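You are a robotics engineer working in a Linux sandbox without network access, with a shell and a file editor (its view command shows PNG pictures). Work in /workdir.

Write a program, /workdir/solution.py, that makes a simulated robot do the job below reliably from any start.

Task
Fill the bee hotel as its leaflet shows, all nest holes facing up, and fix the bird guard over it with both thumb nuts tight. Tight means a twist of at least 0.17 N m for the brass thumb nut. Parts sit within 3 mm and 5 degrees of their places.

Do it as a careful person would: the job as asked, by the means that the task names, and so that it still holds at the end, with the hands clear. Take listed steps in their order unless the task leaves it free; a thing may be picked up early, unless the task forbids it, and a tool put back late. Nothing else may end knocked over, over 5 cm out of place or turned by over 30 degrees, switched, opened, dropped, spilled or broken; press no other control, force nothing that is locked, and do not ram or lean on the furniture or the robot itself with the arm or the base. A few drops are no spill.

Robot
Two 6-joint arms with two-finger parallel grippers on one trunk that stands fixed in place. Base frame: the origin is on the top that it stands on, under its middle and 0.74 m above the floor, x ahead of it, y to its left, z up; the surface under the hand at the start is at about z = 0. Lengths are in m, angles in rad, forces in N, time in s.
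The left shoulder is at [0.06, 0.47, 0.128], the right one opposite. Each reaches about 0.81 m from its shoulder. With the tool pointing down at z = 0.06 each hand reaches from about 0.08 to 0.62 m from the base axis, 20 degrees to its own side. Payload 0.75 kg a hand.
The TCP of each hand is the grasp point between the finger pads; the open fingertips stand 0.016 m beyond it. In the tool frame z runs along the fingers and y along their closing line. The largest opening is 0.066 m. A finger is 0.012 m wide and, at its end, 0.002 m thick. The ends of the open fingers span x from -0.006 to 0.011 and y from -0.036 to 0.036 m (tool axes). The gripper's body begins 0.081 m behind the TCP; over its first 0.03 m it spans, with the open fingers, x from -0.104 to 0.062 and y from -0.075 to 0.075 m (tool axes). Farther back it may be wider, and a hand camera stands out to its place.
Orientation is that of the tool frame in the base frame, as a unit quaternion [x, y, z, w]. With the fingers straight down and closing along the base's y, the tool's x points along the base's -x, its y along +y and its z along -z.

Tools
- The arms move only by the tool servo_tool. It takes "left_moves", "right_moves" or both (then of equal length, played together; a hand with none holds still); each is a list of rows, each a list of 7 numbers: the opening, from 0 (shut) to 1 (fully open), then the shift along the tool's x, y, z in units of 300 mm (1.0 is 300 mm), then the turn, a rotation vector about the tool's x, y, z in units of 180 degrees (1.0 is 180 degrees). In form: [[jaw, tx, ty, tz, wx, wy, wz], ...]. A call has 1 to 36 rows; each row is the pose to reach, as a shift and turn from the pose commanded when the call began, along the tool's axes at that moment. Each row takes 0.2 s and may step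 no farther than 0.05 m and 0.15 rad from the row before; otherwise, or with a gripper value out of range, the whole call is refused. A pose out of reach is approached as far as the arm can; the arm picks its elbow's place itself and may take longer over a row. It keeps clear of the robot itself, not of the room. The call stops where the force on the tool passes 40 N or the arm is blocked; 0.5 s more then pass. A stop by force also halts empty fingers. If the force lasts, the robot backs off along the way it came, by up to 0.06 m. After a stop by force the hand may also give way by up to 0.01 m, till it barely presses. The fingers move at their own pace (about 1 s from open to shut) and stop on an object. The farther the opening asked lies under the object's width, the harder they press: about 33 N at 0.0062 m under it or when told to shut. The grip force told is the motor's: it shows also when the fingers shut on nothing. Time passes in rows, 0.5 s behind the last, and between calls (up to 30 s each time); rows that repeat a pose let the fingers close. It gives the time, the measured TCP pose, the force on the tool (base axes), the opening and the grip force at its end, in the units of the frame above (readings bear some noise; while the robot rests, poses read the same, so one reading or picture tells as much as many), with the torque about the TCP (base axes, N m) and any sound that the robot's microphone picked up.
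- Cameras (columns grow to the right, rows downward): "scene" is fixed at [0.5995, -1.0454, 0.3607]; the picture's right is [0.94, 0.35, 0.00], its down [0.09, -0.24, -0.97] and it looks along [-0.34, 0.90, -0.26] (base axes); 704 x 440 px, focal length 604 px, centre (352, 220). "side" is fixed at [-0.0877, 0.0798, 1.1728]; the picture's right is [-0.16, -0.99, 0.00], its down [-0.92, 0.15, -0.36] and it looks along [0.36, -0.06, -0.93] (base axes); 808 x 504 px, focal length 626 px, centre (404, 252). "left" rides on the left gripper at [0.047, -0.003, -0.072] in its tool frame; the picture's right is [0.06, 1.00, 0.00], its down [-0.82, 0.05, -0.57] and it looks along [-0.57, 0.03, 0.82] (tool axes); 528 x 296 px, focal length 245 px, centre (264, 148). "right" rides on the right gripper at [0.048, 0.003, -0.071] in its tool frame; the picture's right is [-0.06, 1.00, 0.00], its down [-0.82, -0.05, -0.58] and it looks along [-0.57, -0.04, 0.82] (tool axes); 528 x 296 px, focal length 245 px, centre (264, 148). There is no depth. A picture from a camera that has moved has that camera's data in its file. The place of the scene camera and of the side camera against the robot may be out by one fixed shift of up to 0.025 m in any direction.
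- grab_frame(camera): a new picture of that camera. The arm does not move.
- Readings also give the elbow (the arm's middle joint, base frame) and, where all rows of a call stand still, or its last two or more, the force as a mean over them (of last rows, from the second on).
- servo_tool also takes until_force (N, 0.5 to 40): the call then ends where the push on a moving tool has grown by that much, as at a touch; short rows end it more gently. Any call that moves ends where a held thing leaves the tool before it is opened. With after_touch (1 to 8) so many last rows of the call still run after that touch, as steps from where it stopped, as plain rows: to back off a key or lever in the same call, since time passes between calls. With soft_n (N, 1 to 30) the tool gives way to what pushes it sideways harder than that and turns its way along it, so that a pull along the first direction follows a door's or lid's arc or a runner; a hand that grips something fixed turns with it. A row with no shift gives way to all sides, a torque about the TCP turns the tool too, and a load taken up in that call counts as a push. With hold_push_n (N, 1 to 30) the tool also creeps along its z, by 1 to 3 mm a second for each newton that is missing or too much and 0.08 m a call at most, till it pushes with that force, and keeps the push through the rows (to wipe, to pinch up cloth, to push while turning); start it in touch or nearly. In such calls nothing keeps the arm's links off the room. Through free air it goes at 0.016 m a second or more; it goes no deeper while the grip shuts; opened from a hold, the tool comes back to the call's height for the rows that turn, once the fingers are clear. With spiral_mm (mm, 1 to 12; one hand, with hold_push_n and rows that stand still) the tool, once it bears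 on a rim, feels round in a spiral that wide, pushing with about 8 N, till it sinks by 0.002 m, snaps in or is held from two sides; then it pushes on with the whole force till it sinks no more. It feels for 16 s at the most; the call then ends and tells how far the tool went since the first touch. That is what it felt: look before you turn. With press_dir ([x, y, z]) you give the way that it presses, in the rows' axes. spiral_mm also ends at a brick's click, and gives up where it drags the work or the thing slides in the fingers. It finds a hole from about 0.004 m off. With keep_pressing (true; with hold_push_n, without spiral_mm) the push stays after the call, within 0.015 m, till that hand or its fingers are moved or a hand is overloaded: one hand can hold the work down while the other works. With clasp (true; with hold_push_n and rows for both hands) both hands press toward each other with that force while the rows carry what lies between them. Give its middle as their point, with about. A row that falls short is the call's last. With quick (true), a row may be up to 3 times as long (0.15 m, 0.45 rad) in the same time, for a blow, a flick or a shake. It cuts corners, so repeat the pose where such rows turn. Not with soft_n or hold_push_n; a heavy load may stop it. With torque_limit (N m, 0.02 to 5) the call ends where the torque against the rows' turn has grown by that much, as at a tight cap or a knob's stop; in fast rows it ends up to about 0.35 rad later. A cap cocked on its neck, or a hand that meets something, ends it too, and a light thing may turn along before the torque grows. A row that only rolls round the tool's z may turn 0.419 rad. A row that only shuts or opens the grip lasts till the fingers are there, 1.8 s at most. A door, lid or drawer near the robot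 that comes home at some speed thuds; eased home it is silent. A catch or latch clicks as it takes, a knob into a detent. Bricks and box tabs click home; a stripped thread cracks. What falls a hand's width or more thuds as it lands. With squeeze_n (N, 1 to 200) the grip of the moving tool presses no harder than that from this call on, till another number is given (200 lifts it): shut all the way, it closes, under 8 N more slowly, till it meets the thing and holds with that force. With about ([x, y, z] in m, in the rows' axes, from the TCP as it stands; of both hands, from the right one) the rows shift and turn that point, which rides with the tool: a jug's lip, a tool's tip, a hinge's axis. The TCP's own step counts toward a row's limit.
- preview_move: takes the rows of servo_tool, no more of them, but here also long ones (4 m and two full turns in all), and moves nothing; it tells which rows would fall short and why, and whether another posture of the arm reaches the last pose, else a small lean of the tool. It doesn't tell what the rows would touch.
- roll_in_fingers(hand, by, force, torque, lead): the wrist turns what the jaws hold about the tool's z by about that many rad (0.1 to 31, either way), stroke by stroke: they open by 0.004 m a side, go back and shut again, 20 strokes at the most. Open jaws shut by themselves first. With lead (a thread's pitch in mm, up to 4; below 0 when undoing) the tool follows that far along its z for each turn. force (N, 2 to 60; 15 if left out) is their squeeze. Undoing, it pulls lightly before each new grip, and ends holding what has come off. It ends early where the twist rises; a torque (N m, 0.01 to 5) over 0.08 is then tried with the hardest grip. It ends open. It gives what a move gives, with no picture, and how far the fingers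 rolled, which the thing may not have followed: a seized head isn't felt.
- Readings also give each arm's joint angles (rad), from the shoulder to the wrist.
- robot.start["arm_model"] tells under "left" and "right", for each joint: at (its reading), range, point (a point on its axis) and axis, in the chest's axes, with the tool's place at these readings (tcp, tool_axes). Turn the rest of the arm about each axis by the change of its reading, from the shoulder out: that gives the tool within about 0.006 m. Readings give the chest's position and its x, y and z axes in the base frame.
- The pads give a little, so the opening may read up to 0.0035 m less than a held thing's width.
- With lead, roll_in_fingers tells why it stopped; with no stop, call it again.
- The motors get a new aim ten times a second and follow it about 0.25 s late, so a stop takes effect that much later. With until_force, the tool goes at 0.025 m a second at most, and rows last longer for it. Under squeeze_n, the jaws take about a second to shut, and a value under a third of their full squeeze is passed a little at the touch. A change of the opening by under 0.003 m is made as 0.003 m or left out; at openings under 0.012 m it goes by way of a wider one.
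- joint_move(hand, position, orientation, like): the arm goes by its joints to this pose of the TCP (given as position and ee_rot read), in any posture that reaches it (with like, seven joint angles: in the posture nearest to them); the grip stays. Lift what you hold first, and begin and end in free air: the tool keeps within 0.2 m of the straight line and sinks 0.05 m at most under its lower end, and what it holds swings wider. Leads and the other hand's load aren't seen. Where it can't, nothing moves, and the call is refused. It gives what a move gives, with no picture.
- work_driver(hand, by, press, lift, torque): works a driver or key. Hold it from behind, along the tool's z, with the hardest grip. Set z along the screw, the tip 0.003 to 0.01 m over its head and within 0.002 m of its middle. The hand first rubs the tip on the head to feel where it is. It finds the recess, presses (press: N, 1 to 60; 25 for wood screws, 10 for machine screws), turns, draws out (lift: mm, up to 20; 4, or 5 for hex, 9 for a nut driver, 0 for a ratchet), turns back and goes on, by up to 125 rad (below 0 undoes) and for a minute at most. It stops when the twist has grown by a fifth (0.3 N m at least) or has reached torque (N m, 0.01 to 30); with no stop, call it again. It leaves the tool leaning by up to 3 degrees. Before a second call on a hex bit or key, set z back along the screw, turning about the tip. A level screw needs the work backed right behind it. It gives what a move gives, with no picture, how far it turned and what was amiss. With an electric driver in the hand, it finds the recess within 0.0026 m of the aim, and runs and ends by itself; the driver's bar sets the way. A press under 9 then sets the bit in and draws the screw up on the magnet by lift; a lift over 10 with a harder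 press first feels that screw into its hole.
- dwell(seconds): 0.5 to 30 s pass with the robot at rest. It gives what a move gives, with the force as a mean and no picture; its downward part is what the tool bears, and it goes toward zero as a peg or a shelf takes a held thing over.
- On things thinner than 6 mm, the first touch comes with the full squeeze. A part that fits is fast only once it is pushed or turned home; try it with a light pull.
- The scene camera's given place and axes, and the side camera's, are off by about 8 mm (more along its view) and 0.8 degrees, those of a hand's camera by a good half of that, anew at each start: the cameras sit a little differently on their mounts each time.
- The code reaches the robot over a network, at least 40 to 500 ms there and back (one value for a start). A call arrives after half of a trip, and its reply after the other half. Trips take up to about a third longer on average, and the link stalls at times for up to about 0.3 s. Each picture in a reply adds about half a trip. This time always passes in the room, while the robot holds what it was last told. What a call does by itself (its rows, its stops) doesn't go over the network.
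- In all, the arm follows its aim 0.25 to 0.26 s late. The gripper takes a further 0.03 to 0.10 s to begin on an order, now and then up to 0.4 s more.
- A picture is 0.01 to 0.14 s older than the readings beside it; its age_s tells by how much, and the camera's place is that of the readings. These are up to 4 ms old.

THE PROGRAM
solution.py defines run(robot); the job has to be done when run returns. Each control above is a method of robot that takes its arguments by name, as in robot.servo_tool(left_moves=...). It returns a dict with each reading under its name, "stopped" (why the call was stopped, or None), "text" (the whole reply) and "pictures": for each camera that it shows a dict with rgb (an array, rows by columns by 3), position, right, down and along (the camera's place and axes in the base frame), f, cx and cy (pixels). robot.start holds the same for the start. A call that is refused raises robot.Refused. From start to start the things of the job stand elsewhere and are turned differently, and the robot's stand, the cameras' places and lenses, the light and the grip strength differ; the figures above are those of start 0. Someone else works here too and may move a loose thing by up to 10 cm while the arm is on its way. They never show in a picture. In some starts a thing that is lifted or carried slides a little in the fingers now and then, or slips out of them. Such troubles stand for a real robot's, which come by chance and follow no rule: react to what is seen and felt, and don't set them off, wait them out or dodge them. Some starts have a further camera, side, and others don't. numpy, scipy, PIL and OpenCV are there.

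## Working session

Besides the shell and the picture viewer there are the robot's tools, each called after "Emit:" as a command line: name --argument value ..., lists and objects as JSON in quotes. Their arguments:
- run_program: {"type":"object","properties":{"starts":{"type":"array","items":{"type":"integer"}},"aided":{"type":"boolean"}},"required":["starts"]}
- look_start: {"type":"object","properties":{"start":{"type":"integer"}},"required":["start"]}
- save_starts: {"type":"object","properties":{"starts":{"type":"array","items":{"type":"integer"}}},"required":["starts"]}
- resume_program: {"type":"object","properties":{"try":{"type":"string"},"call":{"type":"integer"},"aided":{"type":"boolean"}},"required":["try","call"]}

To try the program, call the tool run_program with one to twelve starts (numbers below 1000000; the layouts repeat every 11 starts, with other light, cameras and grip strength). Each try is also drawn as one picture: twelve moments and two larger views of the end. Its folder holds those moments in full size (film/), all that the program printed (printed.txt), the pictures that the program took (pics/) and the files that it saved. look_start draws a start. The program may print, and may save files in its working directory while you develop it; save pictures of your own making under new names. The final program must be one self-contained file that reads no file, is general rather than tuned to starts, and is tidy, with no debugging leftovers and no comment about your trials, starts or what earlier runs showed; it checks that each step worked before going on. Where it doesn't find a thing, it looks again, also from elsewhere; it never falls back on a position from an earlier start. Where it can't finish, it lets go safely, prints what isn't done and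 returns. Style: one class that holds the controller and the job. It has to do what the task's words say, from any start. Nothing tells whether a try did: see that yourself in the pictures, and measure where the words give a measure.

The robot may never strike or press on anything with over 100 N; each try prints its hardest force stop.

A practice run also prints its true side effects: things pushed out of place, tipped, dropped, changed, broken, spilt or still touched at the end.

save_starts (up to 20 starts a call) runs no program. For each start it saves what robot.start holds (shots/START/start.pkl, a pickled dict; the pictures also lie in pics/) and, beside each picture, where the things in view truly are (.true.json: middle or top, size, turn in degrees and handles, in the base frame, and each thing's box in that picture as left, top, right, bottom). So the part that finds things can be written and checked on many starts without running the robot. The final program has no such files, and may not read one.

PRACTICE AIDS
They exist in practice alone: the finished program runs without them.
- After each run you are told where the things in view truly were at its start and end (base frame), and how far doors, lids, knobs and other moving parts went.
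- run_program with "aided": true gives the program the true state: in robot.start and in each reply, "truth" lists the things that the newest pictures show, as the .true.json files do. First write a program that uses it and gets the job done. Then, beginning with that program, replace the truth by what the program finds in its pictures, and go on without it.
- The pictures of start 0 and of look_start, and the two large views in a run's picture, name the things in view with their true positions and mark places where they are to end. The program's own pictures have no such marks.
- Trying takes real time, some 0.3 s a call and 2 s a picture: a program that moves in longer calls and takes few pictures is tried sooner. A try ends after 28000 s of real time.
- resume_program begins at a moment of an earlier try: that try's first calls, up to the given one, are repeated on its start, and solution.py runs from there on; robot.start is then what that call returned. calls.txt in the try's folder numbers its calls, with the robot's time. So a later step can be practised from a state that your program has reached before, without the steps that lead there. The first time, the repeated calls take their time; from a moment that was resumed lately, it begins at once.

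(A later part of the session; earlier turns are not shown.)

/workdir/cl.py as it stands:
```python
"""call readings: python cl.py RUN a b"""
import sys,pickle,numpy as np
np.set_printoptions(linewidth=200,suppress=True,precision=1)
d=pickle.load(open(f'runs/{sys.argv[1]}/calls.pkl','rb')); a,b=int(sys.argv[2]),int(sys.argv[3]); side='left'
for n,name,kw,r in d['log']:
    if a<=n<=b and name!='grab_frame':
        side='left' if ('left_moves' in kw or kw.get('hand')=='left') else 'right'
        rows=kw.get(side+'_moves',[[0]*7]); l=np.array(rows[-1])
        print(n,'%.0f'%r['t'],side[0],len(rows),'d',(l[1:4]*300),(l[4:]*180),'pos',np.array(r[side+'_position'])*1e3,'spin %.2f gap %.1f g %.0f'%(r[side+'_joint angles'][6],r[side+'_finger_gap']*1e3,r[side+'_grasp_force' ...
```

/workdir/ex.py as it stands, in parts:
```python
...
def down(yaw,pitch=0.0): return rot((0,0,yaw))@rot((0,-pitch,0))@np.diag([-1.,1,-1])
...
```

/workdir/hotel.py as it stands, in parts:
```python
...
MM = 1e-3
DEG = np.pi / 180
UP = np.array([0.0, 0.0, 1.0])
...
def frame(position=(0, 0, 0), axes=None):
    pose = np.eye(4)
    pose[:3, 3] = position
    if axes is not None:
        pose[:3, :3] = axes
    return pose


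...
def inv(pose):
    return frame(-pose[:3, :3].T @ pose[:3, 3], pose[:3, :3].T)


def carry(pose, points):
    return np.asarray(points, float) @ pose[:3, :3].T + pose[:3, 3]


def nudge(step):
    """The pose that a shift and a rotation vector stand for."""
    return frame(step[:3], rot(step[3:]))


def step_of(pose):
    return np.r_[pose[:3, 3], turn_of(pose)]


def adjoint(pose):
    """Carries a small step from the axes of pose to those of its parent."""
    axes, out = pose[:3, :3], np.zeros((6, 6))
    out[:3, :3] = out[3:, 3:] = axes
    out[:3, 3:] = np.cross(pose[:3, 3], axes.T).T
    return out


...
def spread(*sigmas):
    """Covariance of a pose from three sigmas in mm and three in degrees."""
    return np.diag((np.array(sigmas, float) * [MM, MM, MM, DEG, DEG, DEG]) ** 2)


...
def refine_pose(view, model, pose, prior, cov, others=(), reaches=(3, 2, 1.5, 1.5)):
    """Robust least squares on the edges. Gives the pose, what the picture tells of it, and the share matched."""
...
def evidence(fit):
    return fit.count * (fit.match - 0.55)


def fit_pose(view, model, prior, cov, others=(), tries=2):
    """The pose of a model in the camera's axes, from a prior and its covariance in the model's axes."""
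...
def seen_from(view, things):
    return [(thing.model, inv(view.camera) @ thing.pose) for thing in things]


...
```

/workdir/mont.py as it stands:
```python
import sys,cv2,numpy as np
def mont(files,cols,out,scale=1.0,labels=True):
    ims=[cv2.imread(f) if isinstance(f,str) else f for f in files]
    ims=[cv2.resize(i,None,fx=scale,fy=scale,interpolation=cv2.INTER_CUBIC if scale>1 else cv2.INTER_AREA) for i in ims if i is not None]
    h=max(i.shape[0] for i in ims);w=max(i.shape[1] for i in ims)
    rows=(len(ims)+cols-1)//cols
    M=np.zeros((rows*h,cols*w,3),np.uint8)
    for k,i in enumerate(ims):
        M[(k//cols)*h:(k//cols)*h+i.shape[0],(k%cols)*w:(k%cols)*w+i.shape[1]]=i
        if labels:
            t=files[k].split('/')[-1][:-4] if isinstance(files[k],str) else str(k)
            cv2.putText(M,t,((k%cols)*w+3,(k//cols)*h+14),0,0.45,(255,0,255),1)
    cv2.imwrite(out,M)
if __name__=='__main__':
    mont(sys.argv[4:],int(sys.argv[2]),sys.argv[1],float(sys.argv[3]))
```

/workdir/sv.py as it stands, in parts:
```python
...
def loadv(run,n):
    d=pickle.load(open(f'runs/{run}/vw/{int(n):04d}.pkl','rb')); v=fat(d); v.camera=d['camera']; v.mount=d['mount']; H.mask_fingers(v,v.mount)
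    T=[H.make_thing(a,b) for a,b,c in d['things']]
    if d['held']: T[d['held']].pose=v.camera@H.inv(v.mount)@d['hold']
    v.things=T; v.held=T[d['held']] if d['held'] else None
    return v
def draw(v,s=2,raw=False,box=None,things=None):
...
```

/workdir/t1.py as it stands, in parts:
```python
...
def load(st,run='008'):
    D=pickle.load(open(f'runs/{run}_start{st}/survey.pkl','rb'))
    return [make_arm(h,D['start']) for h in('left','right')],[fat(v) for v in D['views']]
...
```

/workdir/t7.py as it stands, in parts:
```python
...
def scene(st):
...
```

View /workdir/v/a.png

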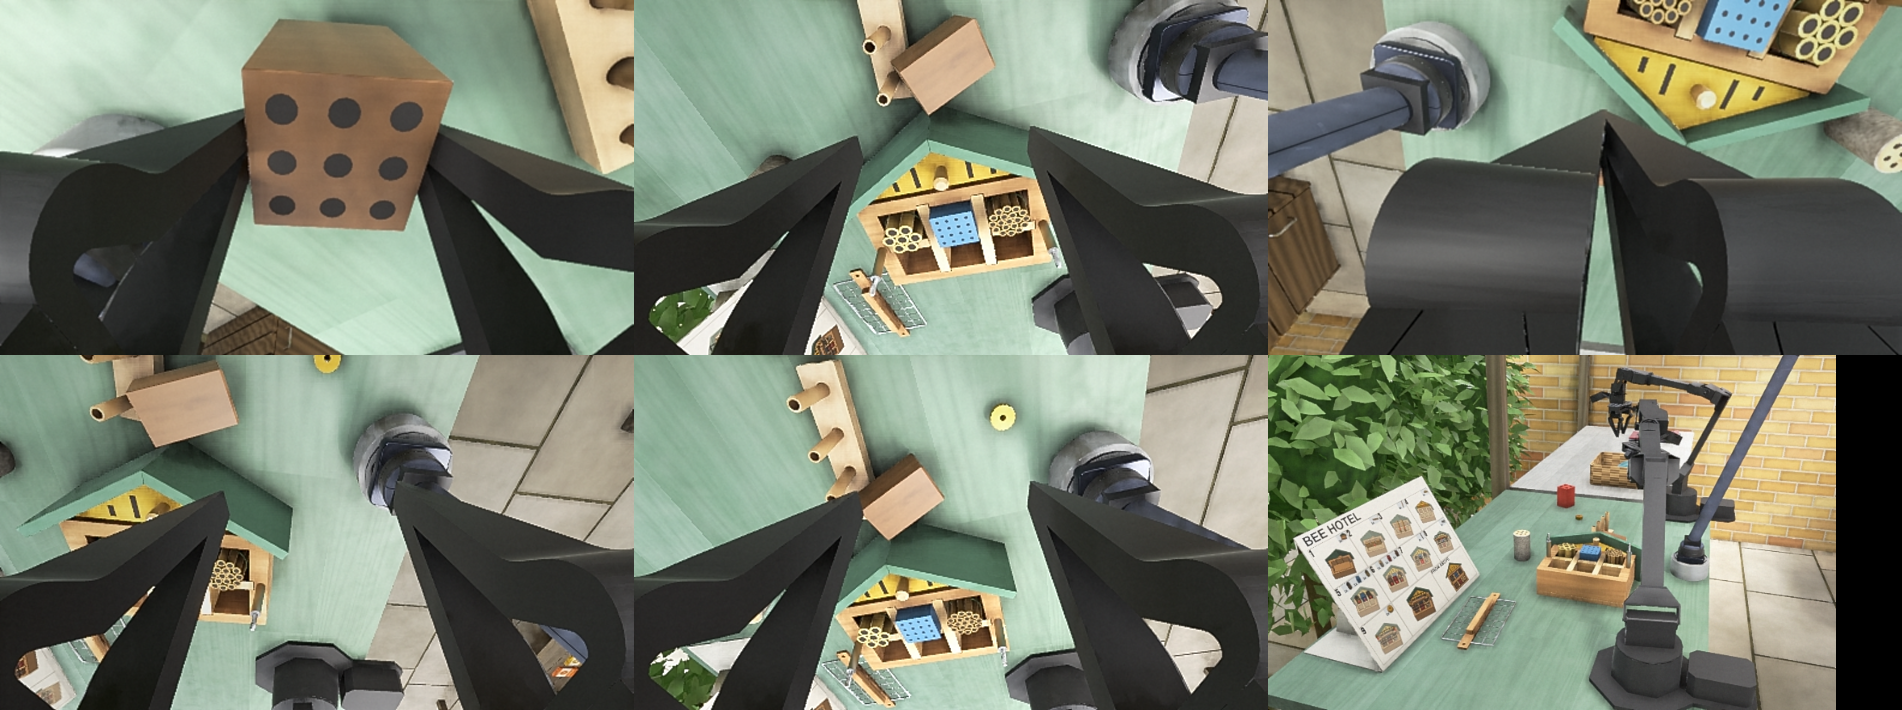

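```bash
cd /workdir
sed -n '/^733 /,/^753 /p' runs/017_start11/log.txt | cut -c1-150 | grep -v look; sed -n '/^807 /,/^822 /p' runs/017_start11/log.txt | cut -c1-150 | grep -v look;  sed -n '/^839 /,/^842 /p' runs/017_start16/log.txt | cut -c1-150; python cl.py 017_start16 836 843
```

```text
733 1312   sight case match 0.92 n 425 [-0.11 -0.1  -0.19 -0.02 -0.1  -0.07]
733 1312   sight nut match 0.94 n 81 [ 0.13  0.13 -0.42 -0.04  0.15 -0.  ]
733 1312   nut -0.36 [-102.87    0.13] [309.41  -9.12] -87.69
733 1312 CHECKPOINT 17 call 733
733 1312 STEP nut right lean 0 cost 0.5 goal [ 0.31 -0.11  0.13]
739 1326   sight rack match 0.88 n 129 [-0.76  0.37  0.33  0.02 -0.03  0.16]
739 1326   sight nut match 0.93 n 40 [ 0.18  0.09  0.11 -0.    0.    0.  ]
742 1331   sight nut match 0.81 n 97 [-0.21 -0.21 -0.16  0.03 -0.07 -0.  ]
744 1334 ~  run-up err [  -5.54  114.41   63.38    7.29 -172.11   -5.94] miss [ 1.18  0.42 32.21] 1.18
745 1335 ~  run-up err [  -6.04  102.89   61.72    7.3  -159.95   -4.45] miss [ 1.72  1.14 30.04] 1.72
746 1336 ~  run-up err [ -15.44  104.39   57.59   16.29 -149.31  -22.83] miss [ 2.32  1.71 29.29] 2.32
747 1338 ~  run-up err [ -21.25  100.6    58.52   24.31 -157.39  -34.69] miss [ 1.58  0.16 28.97] 1.58
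748 1340 ~  run-up err [ -26.15   99.56   62.42   24.31 -164.24  -34.6 ] miss [ 1.04  0.63 29.78] 1.04
749 1342 ~  run-up err [ -26.62   99.41   61.69   24.3  -166.39  -35.06] miss [ 0.49  0.13 29.58] 0.49
749 1342   approached 6 [ 0.49  0.13 29.58] 0.49
750 1343   gripped 0.00 25.10
752 1347 TROUBLE the grip on the nut failed
753 1347 STEP nut right lean 0 cost 0.5 goal [ 0.31 -0.11  0.13]
807 1436 STEP nut right lean 0 cost 0.5 goal [ 0.31 -0.11  0.13]
811 1445   sight rack match 1.00 n 14 [ 0.55 -0.22  0.02 -0.   -0.    0.2 ]
811 1445   sight nut match 0.90 n 40 [ 0.41  0.2   0.11 -0.   -0.01 -0.  ]
814 1450   sight nut match 0.78 n 105 [-0.34 -0.17  0.36  0.01  0.03 -0.  ]
816 1455 ~  run-up err [  1.14  11.59   7.51   1.78 -18.89  -0.89] miss [0.7  0.06 3.41] 0.70
817 1457 ~  run-up err [-1.02  4.88  1.77  1.8  -4.38 -1.08] miss [0.37 0.21 1.12] 0.37
817 1457   approached 2 [0.37 0.21 1.12] 0.37
818 1458   gripped 23.40 33.40
820 1460   held match 0.55/0.63 n 98 [ 0.24  0.19 -0.29  0.64 -0.63  0.  ] gap 23.40
839 1524 ~  look [ 0.12 -0.18  0.    0.99 -0.24 -1.27]
839 1524   sight case match 0.89 n 352 [ 0.43 -0.1   0.12  0.18 -0.09 -0.03]
839 1524   sight nut match 0.83 n 93 [ 0.11  0.08  0.26 -0.15  0.32  0.  ]
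839 1524   nut -0.32 [-102.89    0.08] [264.53   0.1 ] 7.46
839 1524 CHECKPOINT 17 call 839
839 1524 STEP nut right lean 20 cost 1.4 goal [0.37 0.01 0.13]
841 1530 TROUBLE no clear way for the right arm
842 1530 STEP nut right lean 20 cost 1.4 goal [0.37 0.01 0.13]
836 1521 r 1 d [-0.  0.  0.] [-0.  -0.   1.7] pos [162.8  -4.1 146.3] spin 0.25 gap 24.0 g 20 F [3.9 9.4 1.7] Tz 0.17 
837 1523 r 1 d [0. 0. 0.] [0. 0. 0.] pos [162.3  -4.5 146.4] spin 0.26 gap 37.0 g 0 F [-0.7 -6.6 -4.5] Tz 0.03 
838 1524 r 4 d [ -0.4   0.  -28.5] [-0.4 -1.3  0. ] pos [162.3  -4.1 163. ] spin 0.26 gap 37.0 g 0 F [ 0.5  0.7 -7.4] Tz -0.02 
840 1528 r 1 d [0. 0. 0.] [0. 0. 0.] pos [161.5  -3.9 166.1] spin 0.26 gap 66.0 g 0 F [-0.8 -2.1 -7.3] Tz 0.01 
841 1530 r 1 d [0. 0. 0.] [0. 0. 0.] pos [161.7  -3.8 166.9] spin 0.26 gap 37.0 g 0 F [-0.4 -0.8 -7.1] Tz 0.0 
843 1533 r 1 d [0. 0. 0.] [0. 0. 0.] pos [161.8  -3.5 168.1] spin 0.26 gap 66.0 g 0 F [ 2.7 10.3 -0.7] Tz 0.02 
```

```bash
cd /workdir && python cl.py 017_start11 740 750; python cl.py 017_start11 812 818; python - <<'E'
import cv2,numpy as np,sv,glob,os
from mont import mont
ims=[sv.draw(sv.loadv('017_start11',n),1.2,True) for n in (739,742,814)]
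f=sorted(glob.glob('runs/017_start11/pics/*scene.png')); print(f)
ims.append(cv2.resize(cv2.imread(f[1]),(568,355)))
mont(ims,2,'v/a.png',labels=False)
v=sv.loadv('017_start11',742); print([(t.name,t.pose[:3,3].round(3)) for t in v.things if t.name in('nut','rack','case')])
E
```

```text
740 1328 r 1 d [0. 0. 0.] [0. 0. 0.] pos [ 166.9 -377.1  158.2] spin -0.64 gap 36.7 g 0 F [-0.3 -0.7  0.1] Tz -0.03 
741 1331 r 14 d [-19.4   4.9 113.4] [ -0.2  -0.4 -11.1] pos [ 169.9 -359.2   52.7] spin -0.75 gap 36.7 g 0 F [-2.   0.5  8. ] Tz 0.01 
743 1332 r 4 d [-0.5  0.9 15.2] [ 0.  -0.1 -0. ] pos [ 169.8 -359.4   52.4] spin -0.75 gap 36.7 g 0 F [-2.3  0.3  7.1] Tz -0.01 
744 1334 r 8 d [-0.2  0.3  9.1] [-0.2 -0.2  0. ] pos [ 170.  -359.5   51.8] spin -0.73 gap 36.7 g 0 F [ 0.6 -1.2  8.6] Tz -0.04 
745 1335 r 8 d [ 2.   4.4 23.4] [-0.5 -0.1 -0. ] pos [ 170.5 -358.7   49.6] spin -0.73 gap 36.7 g 0 F [-0.1 -0.9  8.7] Tz -0.05 
746 1336 r 8 d [ 2.3  3.3 11.5] [-0.3 -0.1  0.1] pos [ 171.  -358.    48.9] spin -0.72 gap 36.7 g 0 F [2.5 0.7 4.4] Tz -0.01 
747 1338 r 8 d [2.2 2.6 7.5] [-0.3 -0.   0.1] pos [ 170.4 -359.4   48.6] spin -0.70 gap 36.7 g 0 F [1.5 2.  4.7] Tz -0.03 
748 1340 r 8 d [1.6 1.8 5.5] [-0.2 -0.1  0.1] pos [ 169.9 -358.9   49.4] spin -0.70 gap 36.7 g 0 F [3.6 1.  4.8] Tz -0.03 
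749 1342 r 8 d [1.7 1.6 4.6] [-0.1 -0.1  0.1] pos [ 169.4 -359.4   49.2] spin -0.70 gap 36.7 g 0 F [3.3 3.8 1.7] Tz -0.02 
750 1343 r 1 d [0. 0. 0.] [0. 0. 0.] pos [ 169.  -359.6   49. ] spin -0.70 gap 0.0 g 25 F [3.7 3.9 2.5] Tz 0.0 
812 1447 r 1 d [0. 0. 0.] [0. 0. 0.] pos [ 160.1 -371.8  157.8] spin 0.14 gap 37.1 g 0 F [5.8 5.9 3.2] Tz -0.01 
813 1450 r 13 d [-14.9   6.4 113.9] [-0.4  0.  -6.9] pos [ 170.3 -360.5   46.7] spin 0.03 gap 37.1 g 0 F [ 0.  -0.5  7.3] Tz -0.05 
815 1452 r 4 d [ 0.4  1.1 14.7] [-0.2  0.  -0.1] pos [ 170.5 -360.3   32.3] spin 0.04 gap 37.1 g 0 F [ 0.  -1.5  8.8] Tz -0.03 
816 1455 r 8 d [-0.   0.6  9.1] [-0.1 -0.  -0.1] pos [ 170.7 -360.1   23.2] spin 0.04 gap 37.1 g 0 F [ 1.3 -2.1  8.4] Tz 0.09 
817 1457 r 8 d [0.4 0.5 2.6] [-0.1  0.  -0.1] pos [ 170.3 -359.9   20.9] spin 0.04 gap 37.1 g 0 F [ 1.8 -1.3  7.7] Tz 0.1 
818 1458 r 1 d [0. 0. 0.] [0. 0. 0.] pos [ 170.1 -359.8   20.1] spin 0.02 gap 23.4 g 33 F [-0.5  2.8 10. ] Tz 0.01 
['runs/017_start11/pics/000_scene.png', 'runs/017_start11/pics/814_scene.png', 'runs/017_start11/pics/832_scene.png', 'runs/017_start11/pics/850_scene.png', 'runs/017_start11/pics/868_scene.png']
[('case', array([ 0.31, -0.01, -0.  ])), ('nut', array([0.3 , 0.09, 0.12])), ('rack', array([ 0.17, -0.18,  0.  ])), ('nut', array([ 0.17, -0.36,  0.  ]))]
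```

View /workdir/v/a.png

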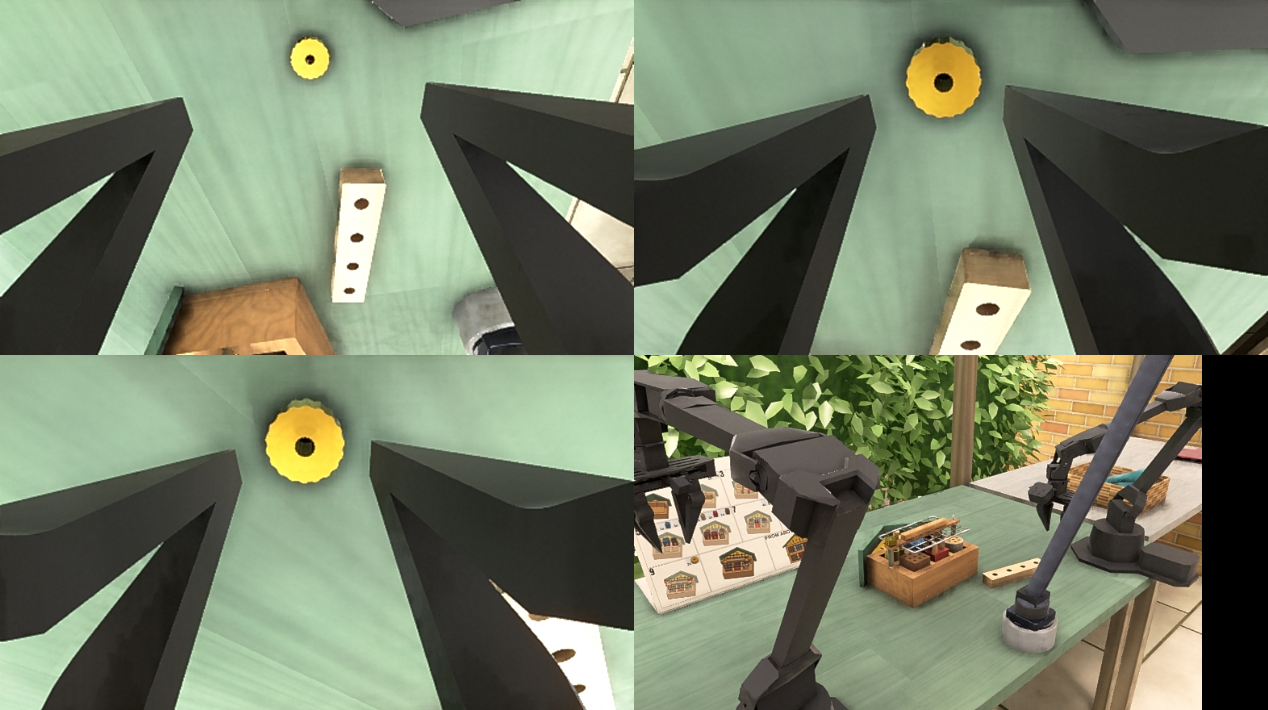

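```bash
cd /workdir && python - <<'E'
import pickle
d=pickle.load(open('runs/017_start11/calls.pkl','rb'))
for n,name,kw,r in d['log']:
    if n in(743,745,816): print(n,[l for l in r['text'].split('\n') if not l.startswith(('left','chest','right_w','right_f','right_g','right_e','right_m'))],[k for k in r if not k.startswith(('left','right','chest'))])
import glob,collections
c=collections.Counter()
for f in glob.glob('runs/017_*/calls.pkl'):
    for n,name,kw,r in pickle.load(open(f,'rb'))['log']:
        for l in r.get('text','').split('\n'):
            if l and not l.startswith(('left','chest','right','t:')): c[name+' '+l[:90]]+=1
print(c.most_common(12))
E
sed -n '/^71 .*STEP/,/^130 /p' runs/017_start14/log.txt | grep -E 'held|dipped|BLOCK|down|bottom|approached' | cut -c1-150
```

```text
743 ['t: 1332.3', 'right_position: [0.1698, -0.3594, 0.0524]', 'right_joint angles: [0.838, -0.511, 0.0, 2.67, -0.047, 0.977, -0.75]', "right hand out of reach, approached as far as the arm can: row 1 (row 1: the arm would meet the robot's body; short by 0.008 m and 0.0 rad)", "right joints allow a turn about the tool's z of: [1.396, 0.0]"] ['stopped', 'text', 't']
745 ['t: 1334.9', 'right_position: [0.1705, -0.3587, 0.0496]', 'right_joint angles: [0.845, -0.499, 0.0, 2.676, -0.056, 0.96, -0.735]', "right hand out of reach, approached as far as the arm can: row 1 (row 1: the arm would meet the robot's body; short by 0.006 m and 0.017 rad)", "right joints allow a turn about the tool's z of: [1.396, 0.0]"] ['stopped', 'text', 't']
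816 ['t: 1454.6', 'right_position: [0.1707, -0.3601, 0.0232]', 'right_joint angles: [0.827, -0.405, 0.0, 2.726, -0.049, 0.822, 0.035]', "right joints allow a turn about the tool's z of: [0.349, -0.349]"] ['stopped', 'text', 't']
[('grab_frame taken', 1265), ('servo_tool stopped in row 10 (left hand): the torque grew by the amount asked; the commanded pose is ', 2), ('servo_tool stopped in row 9 (left hand): the torque grew by the amount asked; the commanded pose is n', 2), ('servo_tool stopped in row 7 (left hand): the torque grew by the amount asked; the commanded pose is n', 1), ('servo_tool stopped in row 7 (right hand): the torque grew by the amount asked; the commanded pose is ', 1), ('servo_tool heard: thud', 1), ('servo_tool stopped in row 8 (left hand): the held thing left the tool; the commanded pose is now the ', 1), ('servo_tool stopped in row 3 (right hand): the torque grew by the amount asked; the commanded pose is ', 1), ('servo_tool stopped in row 6 (left hand): the torque grew by the amount asked; the commanded pose is n', 1), ('servo_tool stopped in row 7 (left hand): the held thing left the tool; the commanded pose is now the ', 1)]
82 186   approached 2 [-0.03 -0.1   0.89] 0.10
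85 189   held match 0.71/0.68 n 322 [ 3.71 -0.01  1.77 -0.36 -1.62  0.26] gap 12.90
87 195   held match 0.57/0.51 n 209 [ 0.06  0.37 -0.08  0.38 -0.05 -0.09] gap 12.90
89 198   held match 0.57/0.63 n 315 [-5.02 -0.48 -0.28 -0.46 10.95  0.27] gap 13.20
100 227   approached 11 [ 0.04 -0.45 -1.17] 0.46
102 229   held match 0.55/0.66 n 279 [ 5.41 -0.22 -7.53 -0.13  0.6  -0.31] gap 12.90
102 229   dipped -14.24 [ 5.53  0.83  0.43 -0.13 -0.23]
103 232 ~  down 38 [ 2.67 -1.87  6.31 -0.33 -0.17 -0.01] [-10.3, 21.5, 6.4]
103 232   BLOCKED at 37.73
106 236   held match 0.65/0.65 n 281 [ 0.12  0.04  0.13  0.06 -0.05  0.08] gap 12.90
112 252   approached 6 [ 0.11  0.35 -0.59] 0.36
114 254   held match 0.67/0.69 n 282 [ 0.32 -0.32  0.74 -0.19 -0.13 -0.2 ] gap 12.90
114 254   dipped -3.62 [ 1.04  0.07  0.34 -0.84 -0.03]
115 256 ~  down 48 [-0.1  -0.57  3.67 -0.48  0.23  0.06] [11.8, -16.8, 3.8]
116 258 ~  down 40 [-0.41 -1.12 11.47 -0.72  0.67 -0.12] [1.4, -2.3, 22.2]
116 258   BLOCKED at 39.71
119 262   held match 0.67/0.74 n 271 [-4.35  0.54 -1.24  0.33  4.26  0.72] gap 12.90
121 268   approached 2 [ 0.28 -0.   -0.37] 0.40
123 270   held match 0.70/0.73 n 277 [-1.53 -0.37 -0.81 -0.2   1.53 -0.61] gap 12.90
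123 270   dipped -4.23 [-1.58 -0.19  0.09  0.98 -0.51]
124 273 ~  down 48 [ 0.26 -0.02  0.85  0.04 -0.   -0.01] [-1.5, 2.2, 6.0]
125 275 ~  down 40 [ 0.27 -0.27  8.67 -0.3   0.08 -0.11] [6.1, -10.0, 21.4]
125 275   BLOCKED at 39.56
128 279   held match 0.62/0.62 n 272 [ 1.5   0.02 -0.52  0.06 -1.47  0.28] gap 12.90
```

```bash
cd /workdir && python sv.py 017_start14 85 89 102 119 -s 1.7
```

```text
(no output)
```

View /workdir/v/a.png

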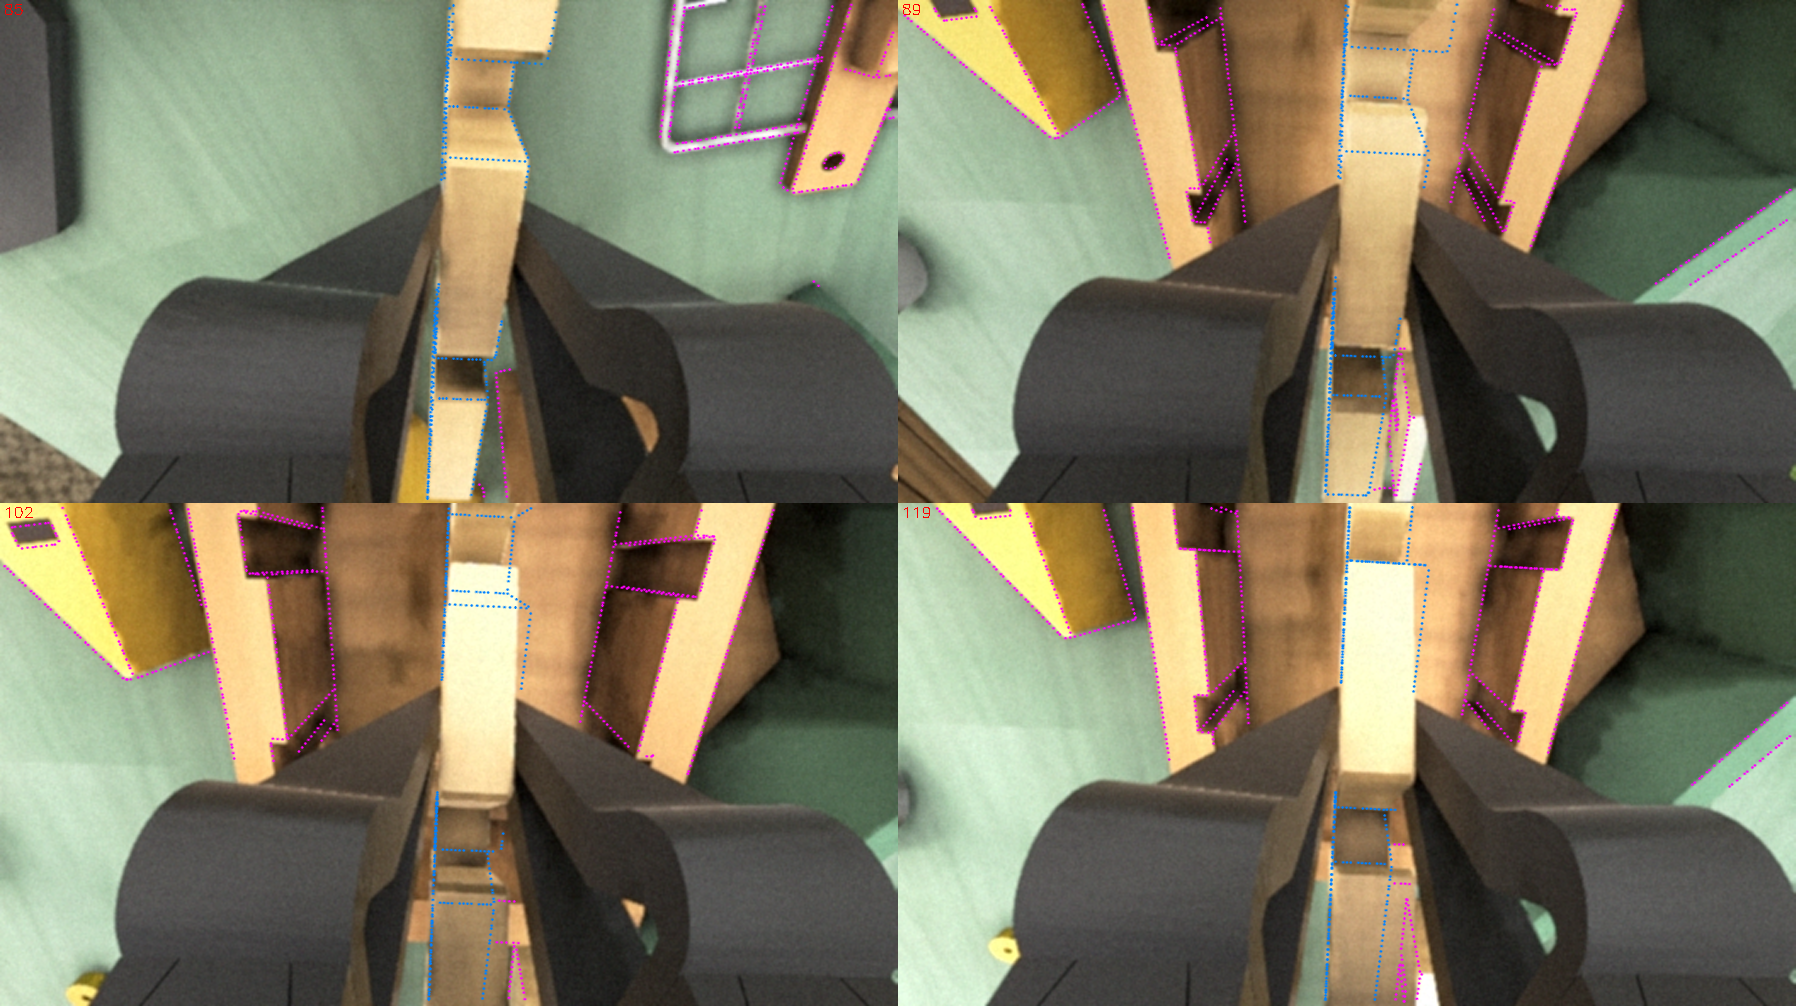

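```bash
cd /workdir && cat > t13.py <<'E'
"""offline in-hand fits: old vs new"""
import sys,glob,pickle,time,numpy as np,sv
from hotel import *
np.set_printoptions(linewidth=200,suppress=True,precision=1)
U=[1e3,1e3,1e3,57.3,57.3,57.3]
def old(view,thing,hold,others):
    lever=adjoint(inv(hold)@frame(thing.kind.pad)); spin=2 if thing.kind.facings>4 else .5
    near,far=(fit_pose(view,thing.model,inv(view.mount)@hold,lever@d@lever.T,others,t) for d,t in((spread(1,.4,1,.6,2,spin),1),(spread(3.5,.4,7,.6,7,spin),4)))
    return far if evidence(far)>evidence(near)+4+.02*near.count else near
def new(view,thing,hold,others):
    spin=2 if thing.kind.facings>4 else .5
    fits=[]
    for slide,d,t in [(0,spread(1,.4,1,.6,2,spin),1)]+[(s,spread(3.5,.4,4,.6,6,spin),2) for s in(-7,0,7,14,21)]:
        h=hold@frame(UP*-slide*MM); lever=adjoint(inv(h)@frame(thing.kind.pad))
        fits.append(fit_pose(view,thing.model,inv(view.mount)@h,lever@d@lever.T,others,t))
    near=fits[0]; far=max(fits[1:],key=evidence)
    return far if evidence(far)>evidence(near)+4+.02*near.count else near
if __name__=='__main__':
  run=sys.argv[1]; a,b=int(sys.argv[2]),int(sys.argv[3]); T=[0,0]; N=0
  for f in sorted(glob.glob(f'runs/{run}/vw/*.pkl')):
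    n=int(f[-8:-4])
    if not a<=n<=b or not pickle.load(open(f,'rb'))['held']: continue
    v=sv.loadv(run,n); th=v.held; hold=v.mount@inv(v.camera)@th.pose
    others=seen_from(v,[o for o in v.things if o is not th and np.linalg.norm(o.pose[:2,3]-th.pose[:2,3])<.25])
    R=[]; N+=1
    for i,g in enumerate((old,new)): t=time.time(); R.append(g(v,th,hold,others)); T[i]+=time.time()-t
    d=step_of(inv(R[0].pose)@R[1].pose)*U
    if np.abs(d).max()>1.5 or len(sys.argv)>4: print(n,th.name[:6],'old %.2f/%d new %.2f/%d'%(R[0].match,R[0].count,R[1].match,R[1].count),d,'pad',carry(inv(v.mount@R[1].pose),th.kind.pad)*1e3)
  print(N,T)
E
python t13.py 017_start14 80 320 all
```

```text
85 long d old 0.68/322 new 0.69/321 [ 0.2 -0.   0.  -0.  -0.2  0.1] pad [-2.9 -0.2 37. ]
87 long d old 0.57/209 new 0.57/209 [0. 0. 0. 0. 0. 0.] pad [-2.9 -0.3 37.1]
89 long d old 0.63/315 new 0.65/335 [  5.7   0.   18.6   0.1 -11.4  -0. ] pad [-6.8 -0.1 20.3]
102 long d old 0.66/279 new 0.66/277 [-5.2  0.  -1.2  0.   5.1 -0. ] pad [-9.7 -0.1 45.1]
106 long d old 0.65/281 new 0.65/281 [0. 0. 0. 0. 0. 0.] pad [-10.9  -0.1  44.4]
114 long d old 0.67/282 new 0.67/282 [0. 0. 0. 0. 0. 0.] pad [-11.2   0.1  43.7]
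119 long d old 0.74/271 new 0.73/272 [-0. -0.  0. -0.  0.  0.] pad [-10.1  -0.1  44.3]
123 long d old 0.73/277 new 0.73/277 [-0. -0. -0. -0.  0. -0.] pad [-9.8  0.  44.9]
128 long d old 0.62/272 new 0.67/289 [ 4.1  0.1  2.8  0.  -4.2  0. ] pad [-11.1   0.1  43.8]
133 long d old 0.65/262 new 0.69/277 [ 0.8 -0.   0.5 -0.  -0.8 -0. ] pad [-11.1   0.   43.8]
136 long d old 0.65/283 new 0.65/283 [0. 0. 0. 0. 0. 0.] pad [-11.1   0.   43.7]
139 long d old 0.65/283 new 0.65/283 [0. 0. 0. 0. 0. 0.] pad [-11.1   0.   43.8]
143 long d old 0.64/281 new 0.64/281 [0. 0. 0. 0. 0. 0.] pad [-11.1  -0.   44.4]
147 long d old 0.64/278 new 0.64/278 [0. 0. 0. 0. 0. 0.] pad [-11.1  -0.   44.4]
152 long d old 0.62/273 new 0.62/273 [0. 0. 0. 0. 0. 0.] pad [-10.1  -0.2  43.9]
157 long d old 0.64/289 new 0.64/289 [0. 0. 0. 0. 0. 0.] pad [-9.1  0.  44.3]
160 long d old 0.68/298 new 0.68/298 [0. 0. 0. 0. 0. 0.] pad [-9.1  0.1 44.4]
166 long d old 0.64/293 new 0.64/293 [0. 0. 0. 0. 0. 0.] pad [-8.8  0.  45. ]
171 long d old 0.62/295 new 0.64/297 [-2.2  0.  -3.9  0.   2.9 -0. ] pad [-10.    0.   52.1]
178 long d old 0.66/292 new 0.66/292 [0. 0. 0. 0. 0. 0.] pad [-9.5 -0.  48.7]
184 long d old 0.60/306 new 0.60/306 [0. 0. 0. 0. 0. 0.] pad [-9.3  0.  48.8]
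192 long d old 0.57/298 new 0.62/315 [-9.4  0.   8.6 -0.   8.5  0. ] pad [-6.2  0.  40.7]
197 long d old 0.56/296 new 0.60/312 [-8.7  0.   5.9  0.1  8.2 -0. ] pad [-6.8  0.  43.2]
202 long d old 0.62/297 new 0.62/297 [0. 0. 0. 0. 0. 0.] pad [-9.3  0.  50. ]
208 long d old 0.63/304 new 0.66/320 [-9.5 -0.   6.1 -0.1  9.1 -0. ] pad [-6.6  0.1 42.8]
211 long d old 0.60/311 new 0.56/294 [10.2  0.  -4.5 -0.  -9.  -0. ] pad [-9.2 -0.1 49. ]
214 long d old 0.66/314 new 0.66/314 [0. 0. 0. 0. 0. 0.] pad [-6.1  0.1 42.1]
220 long d old 0.62/310 new 0.62/310 [0. 0. 0. 0. 0. 0.] pad [-6.2  0.1 42.6]
223 long d old 0.64/312 new 0.64/312 [0. 0. 0. 0. 0. 0.] pad [-6.7 -0.  43.1]
229 long d old 0.64/305 new 0.64/305 [0. 0. 0. 0. 0. 0.] pad [-6.7  0.1 43.1]
232 long d old 0.77/315 new 0.77/315 [ 0.   0.   0.1 -0.  -0.  -0. ] pad [-4.2 -0.  37.8]
250 long d old 0.62/190 new 0.62/190 [0. 0. 0. 0. 0. 0.] pad [-0.2 -0.  37.7]
252 long d old 0.59/194 new 0.59/194 [0. 0. 0. 0. 0. 0.] pad [-0.3 -0.  37.5]
254 long d old 0.63/196 new 0.59/195 [-4.3  0.1 -0.7  0.3  3.5 -0.8] pad [ 0.3 -0.1 38.1]
262 long d old 0.48/340 new 0.61/205 [-1.8  0.4 -1.3  0.7  0.5 -0.7] pad [ 1.3 -0.  38.8]
265 long d old 0.52/331 new 0.58/322 [ 2.   0.1  0.9 -0.1 -1.4 -0.2] pad [-1.2 -0.1 36.7]
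274 long d old 0.61/296 new 0.61/296 [0. 0. 0. 0. 0. 0.] pad [ 0.4 -0.1 37.6]
277 long d old 0.66/301 new 0.66/301 [0. 0. 0. 0. 0. 0.] pad [ 0.3 -0.2 37.6]
286 long d old 0.56/285 new 0.67/248 [-1.8  0.1  0.2 -0.1  1.5 -0.2] pad [ 0.8 -0.5 37.5]
289 long d old 0.54/260 new 0.59/266 [-1.  -0.  -0.4 -0.   0.7 -0.1] pad [ 0.4 -0.5 38.1]
295 long d old 0.64/244 new 0.64/244 [0. 0. 0. 0. 0. 0.] pad [ 0.2 -0.2 37.5]
300 long d old 0.64/315 new 0.64/315 [0. 0. 0. 0. 0. 0.] pad [-0.1 -0.1 37.6]
310 long d old 0.76/279 new 0.79/290 [-1.6 -0.   0.2  0.  -0.6  0.1] pad [ 1.2 -0.4 36.6]
318 long d old 0.72/294 new 0.72/295 [-0. -0. -0. -0. -0.  0.] pad [-1.2 -0.4 36.3]
44 [8.208918809890747, 17.55653405189514]
```

```bash
cd /workdir && cat > t14.py <<'E'
import sys,pickle,numpy as np,sv,cv2
from hotel import *
from mont import mont
np.set_printoptions(linewidth=200,suppress=True,precision=1)
run='017_start14'; ims=[]
h0=None
for n in (85,89,102,119):
    v=sv.loadv(run,n); th=v.held; hold=v.mount@inv(v.camera)@th.pose
    if h0 is None: h0=hold
    others=seen_from(v,[o for o in v.things if o is not th and np.linalg.norm(o.pose[:2,3]-th.pose[:2,3])<.25])
    R=[]; P=frame(th.kind.pad)
    for x in range(-20,21,5):
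      for z in range(-5,31,5):
        for a in range(-30,31,10):
            h=P@nudge(np.array([x*MM,0,z*MM,0,a*DEG,0]))@inv(P)@h0; lever=adjoint(inv(h)@P)
            p=inv(v.mount)@h; f=refine_pose(v,th.model,p,p,lever@spread(3,.4,3,.6,6,.5)@lever.T,others,(8,5,3,2,1.5)); R.append(f)
    R.sort(key=lambda f:-evidence(f))
    for f in R[:3]: print(n,'%.2f/%d'%(f.match,f.count),step_of(inv(P)@v.mount@f.pose@inv(h0)@P)*[1e3,1e3,1e3,57,57,57],carry(inv(v.mount@f.pose),th.kind.pad)*1e3)
    th.pose=v.camera@R[0].pose; ims.append(sv.draw(v,2.5,False,(190,0,380,296),[th]))
mont(ims,4,'v/a.png',labels=False)
E
time python t14.py
```

```text
85 0.70/324 [ 0.7 -0.3 -2.6 -0.4  2.  -0.2] [-0.9 -0.3 36.1]
85 0.67/323 [ 1.1  0.  -0.7 -0.1  4.2 -0.7] [-1.3  0.1 38.1]
85 0.71/183 [-0.1  0.1  0.9  0.4 -0.8  0.3] [-0.1  0.2 39.6]
89 0.70/249 [19.9 -0.4  1.8 -0.4 -9.4 -0.4] [-20.   -0.1  37.1]
89 0.66/329 [ 1.3 -0.2 -1.6 -0.5 -8.9 -0.5] [-1.2 -0.1 36.9]
89 0.69/251 [19.9 -0.4  1.7 -0.5 -9.5 -0.4] [-20.   -0.1  37. ]
102 0.78/302 [  3.   -0.    2.7  -0.8 -39.    0. ] [-4.2 -0.  38.8]
102 0.77/288 [  3.6  -0.1   2.9  -0.8 -40.8   0.1] [-4.7 -0.1 38.5]
102 0.73/278 [ 17.   -0.1  14.9  -0.8 -36.5   0. ] [-22.7  -0.   40.3]
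119 0.74/301 [  3.6  -0.1   1.9  -0.6 -37.8  -0.6] [-4.1 -0.1 37.9]
119 0.73/313 [  4.   -0.2   0.9  -0.7 -36.   -0.6] [-3.9 -0.1 37. ]
119 0.75/262 [-8.8  0.  -1.   0.  18.7 -0.7] [ 7.8 -0.1 34.9]
real	0m17.973s
user	0m18.060s
sys	0m0.068s
```

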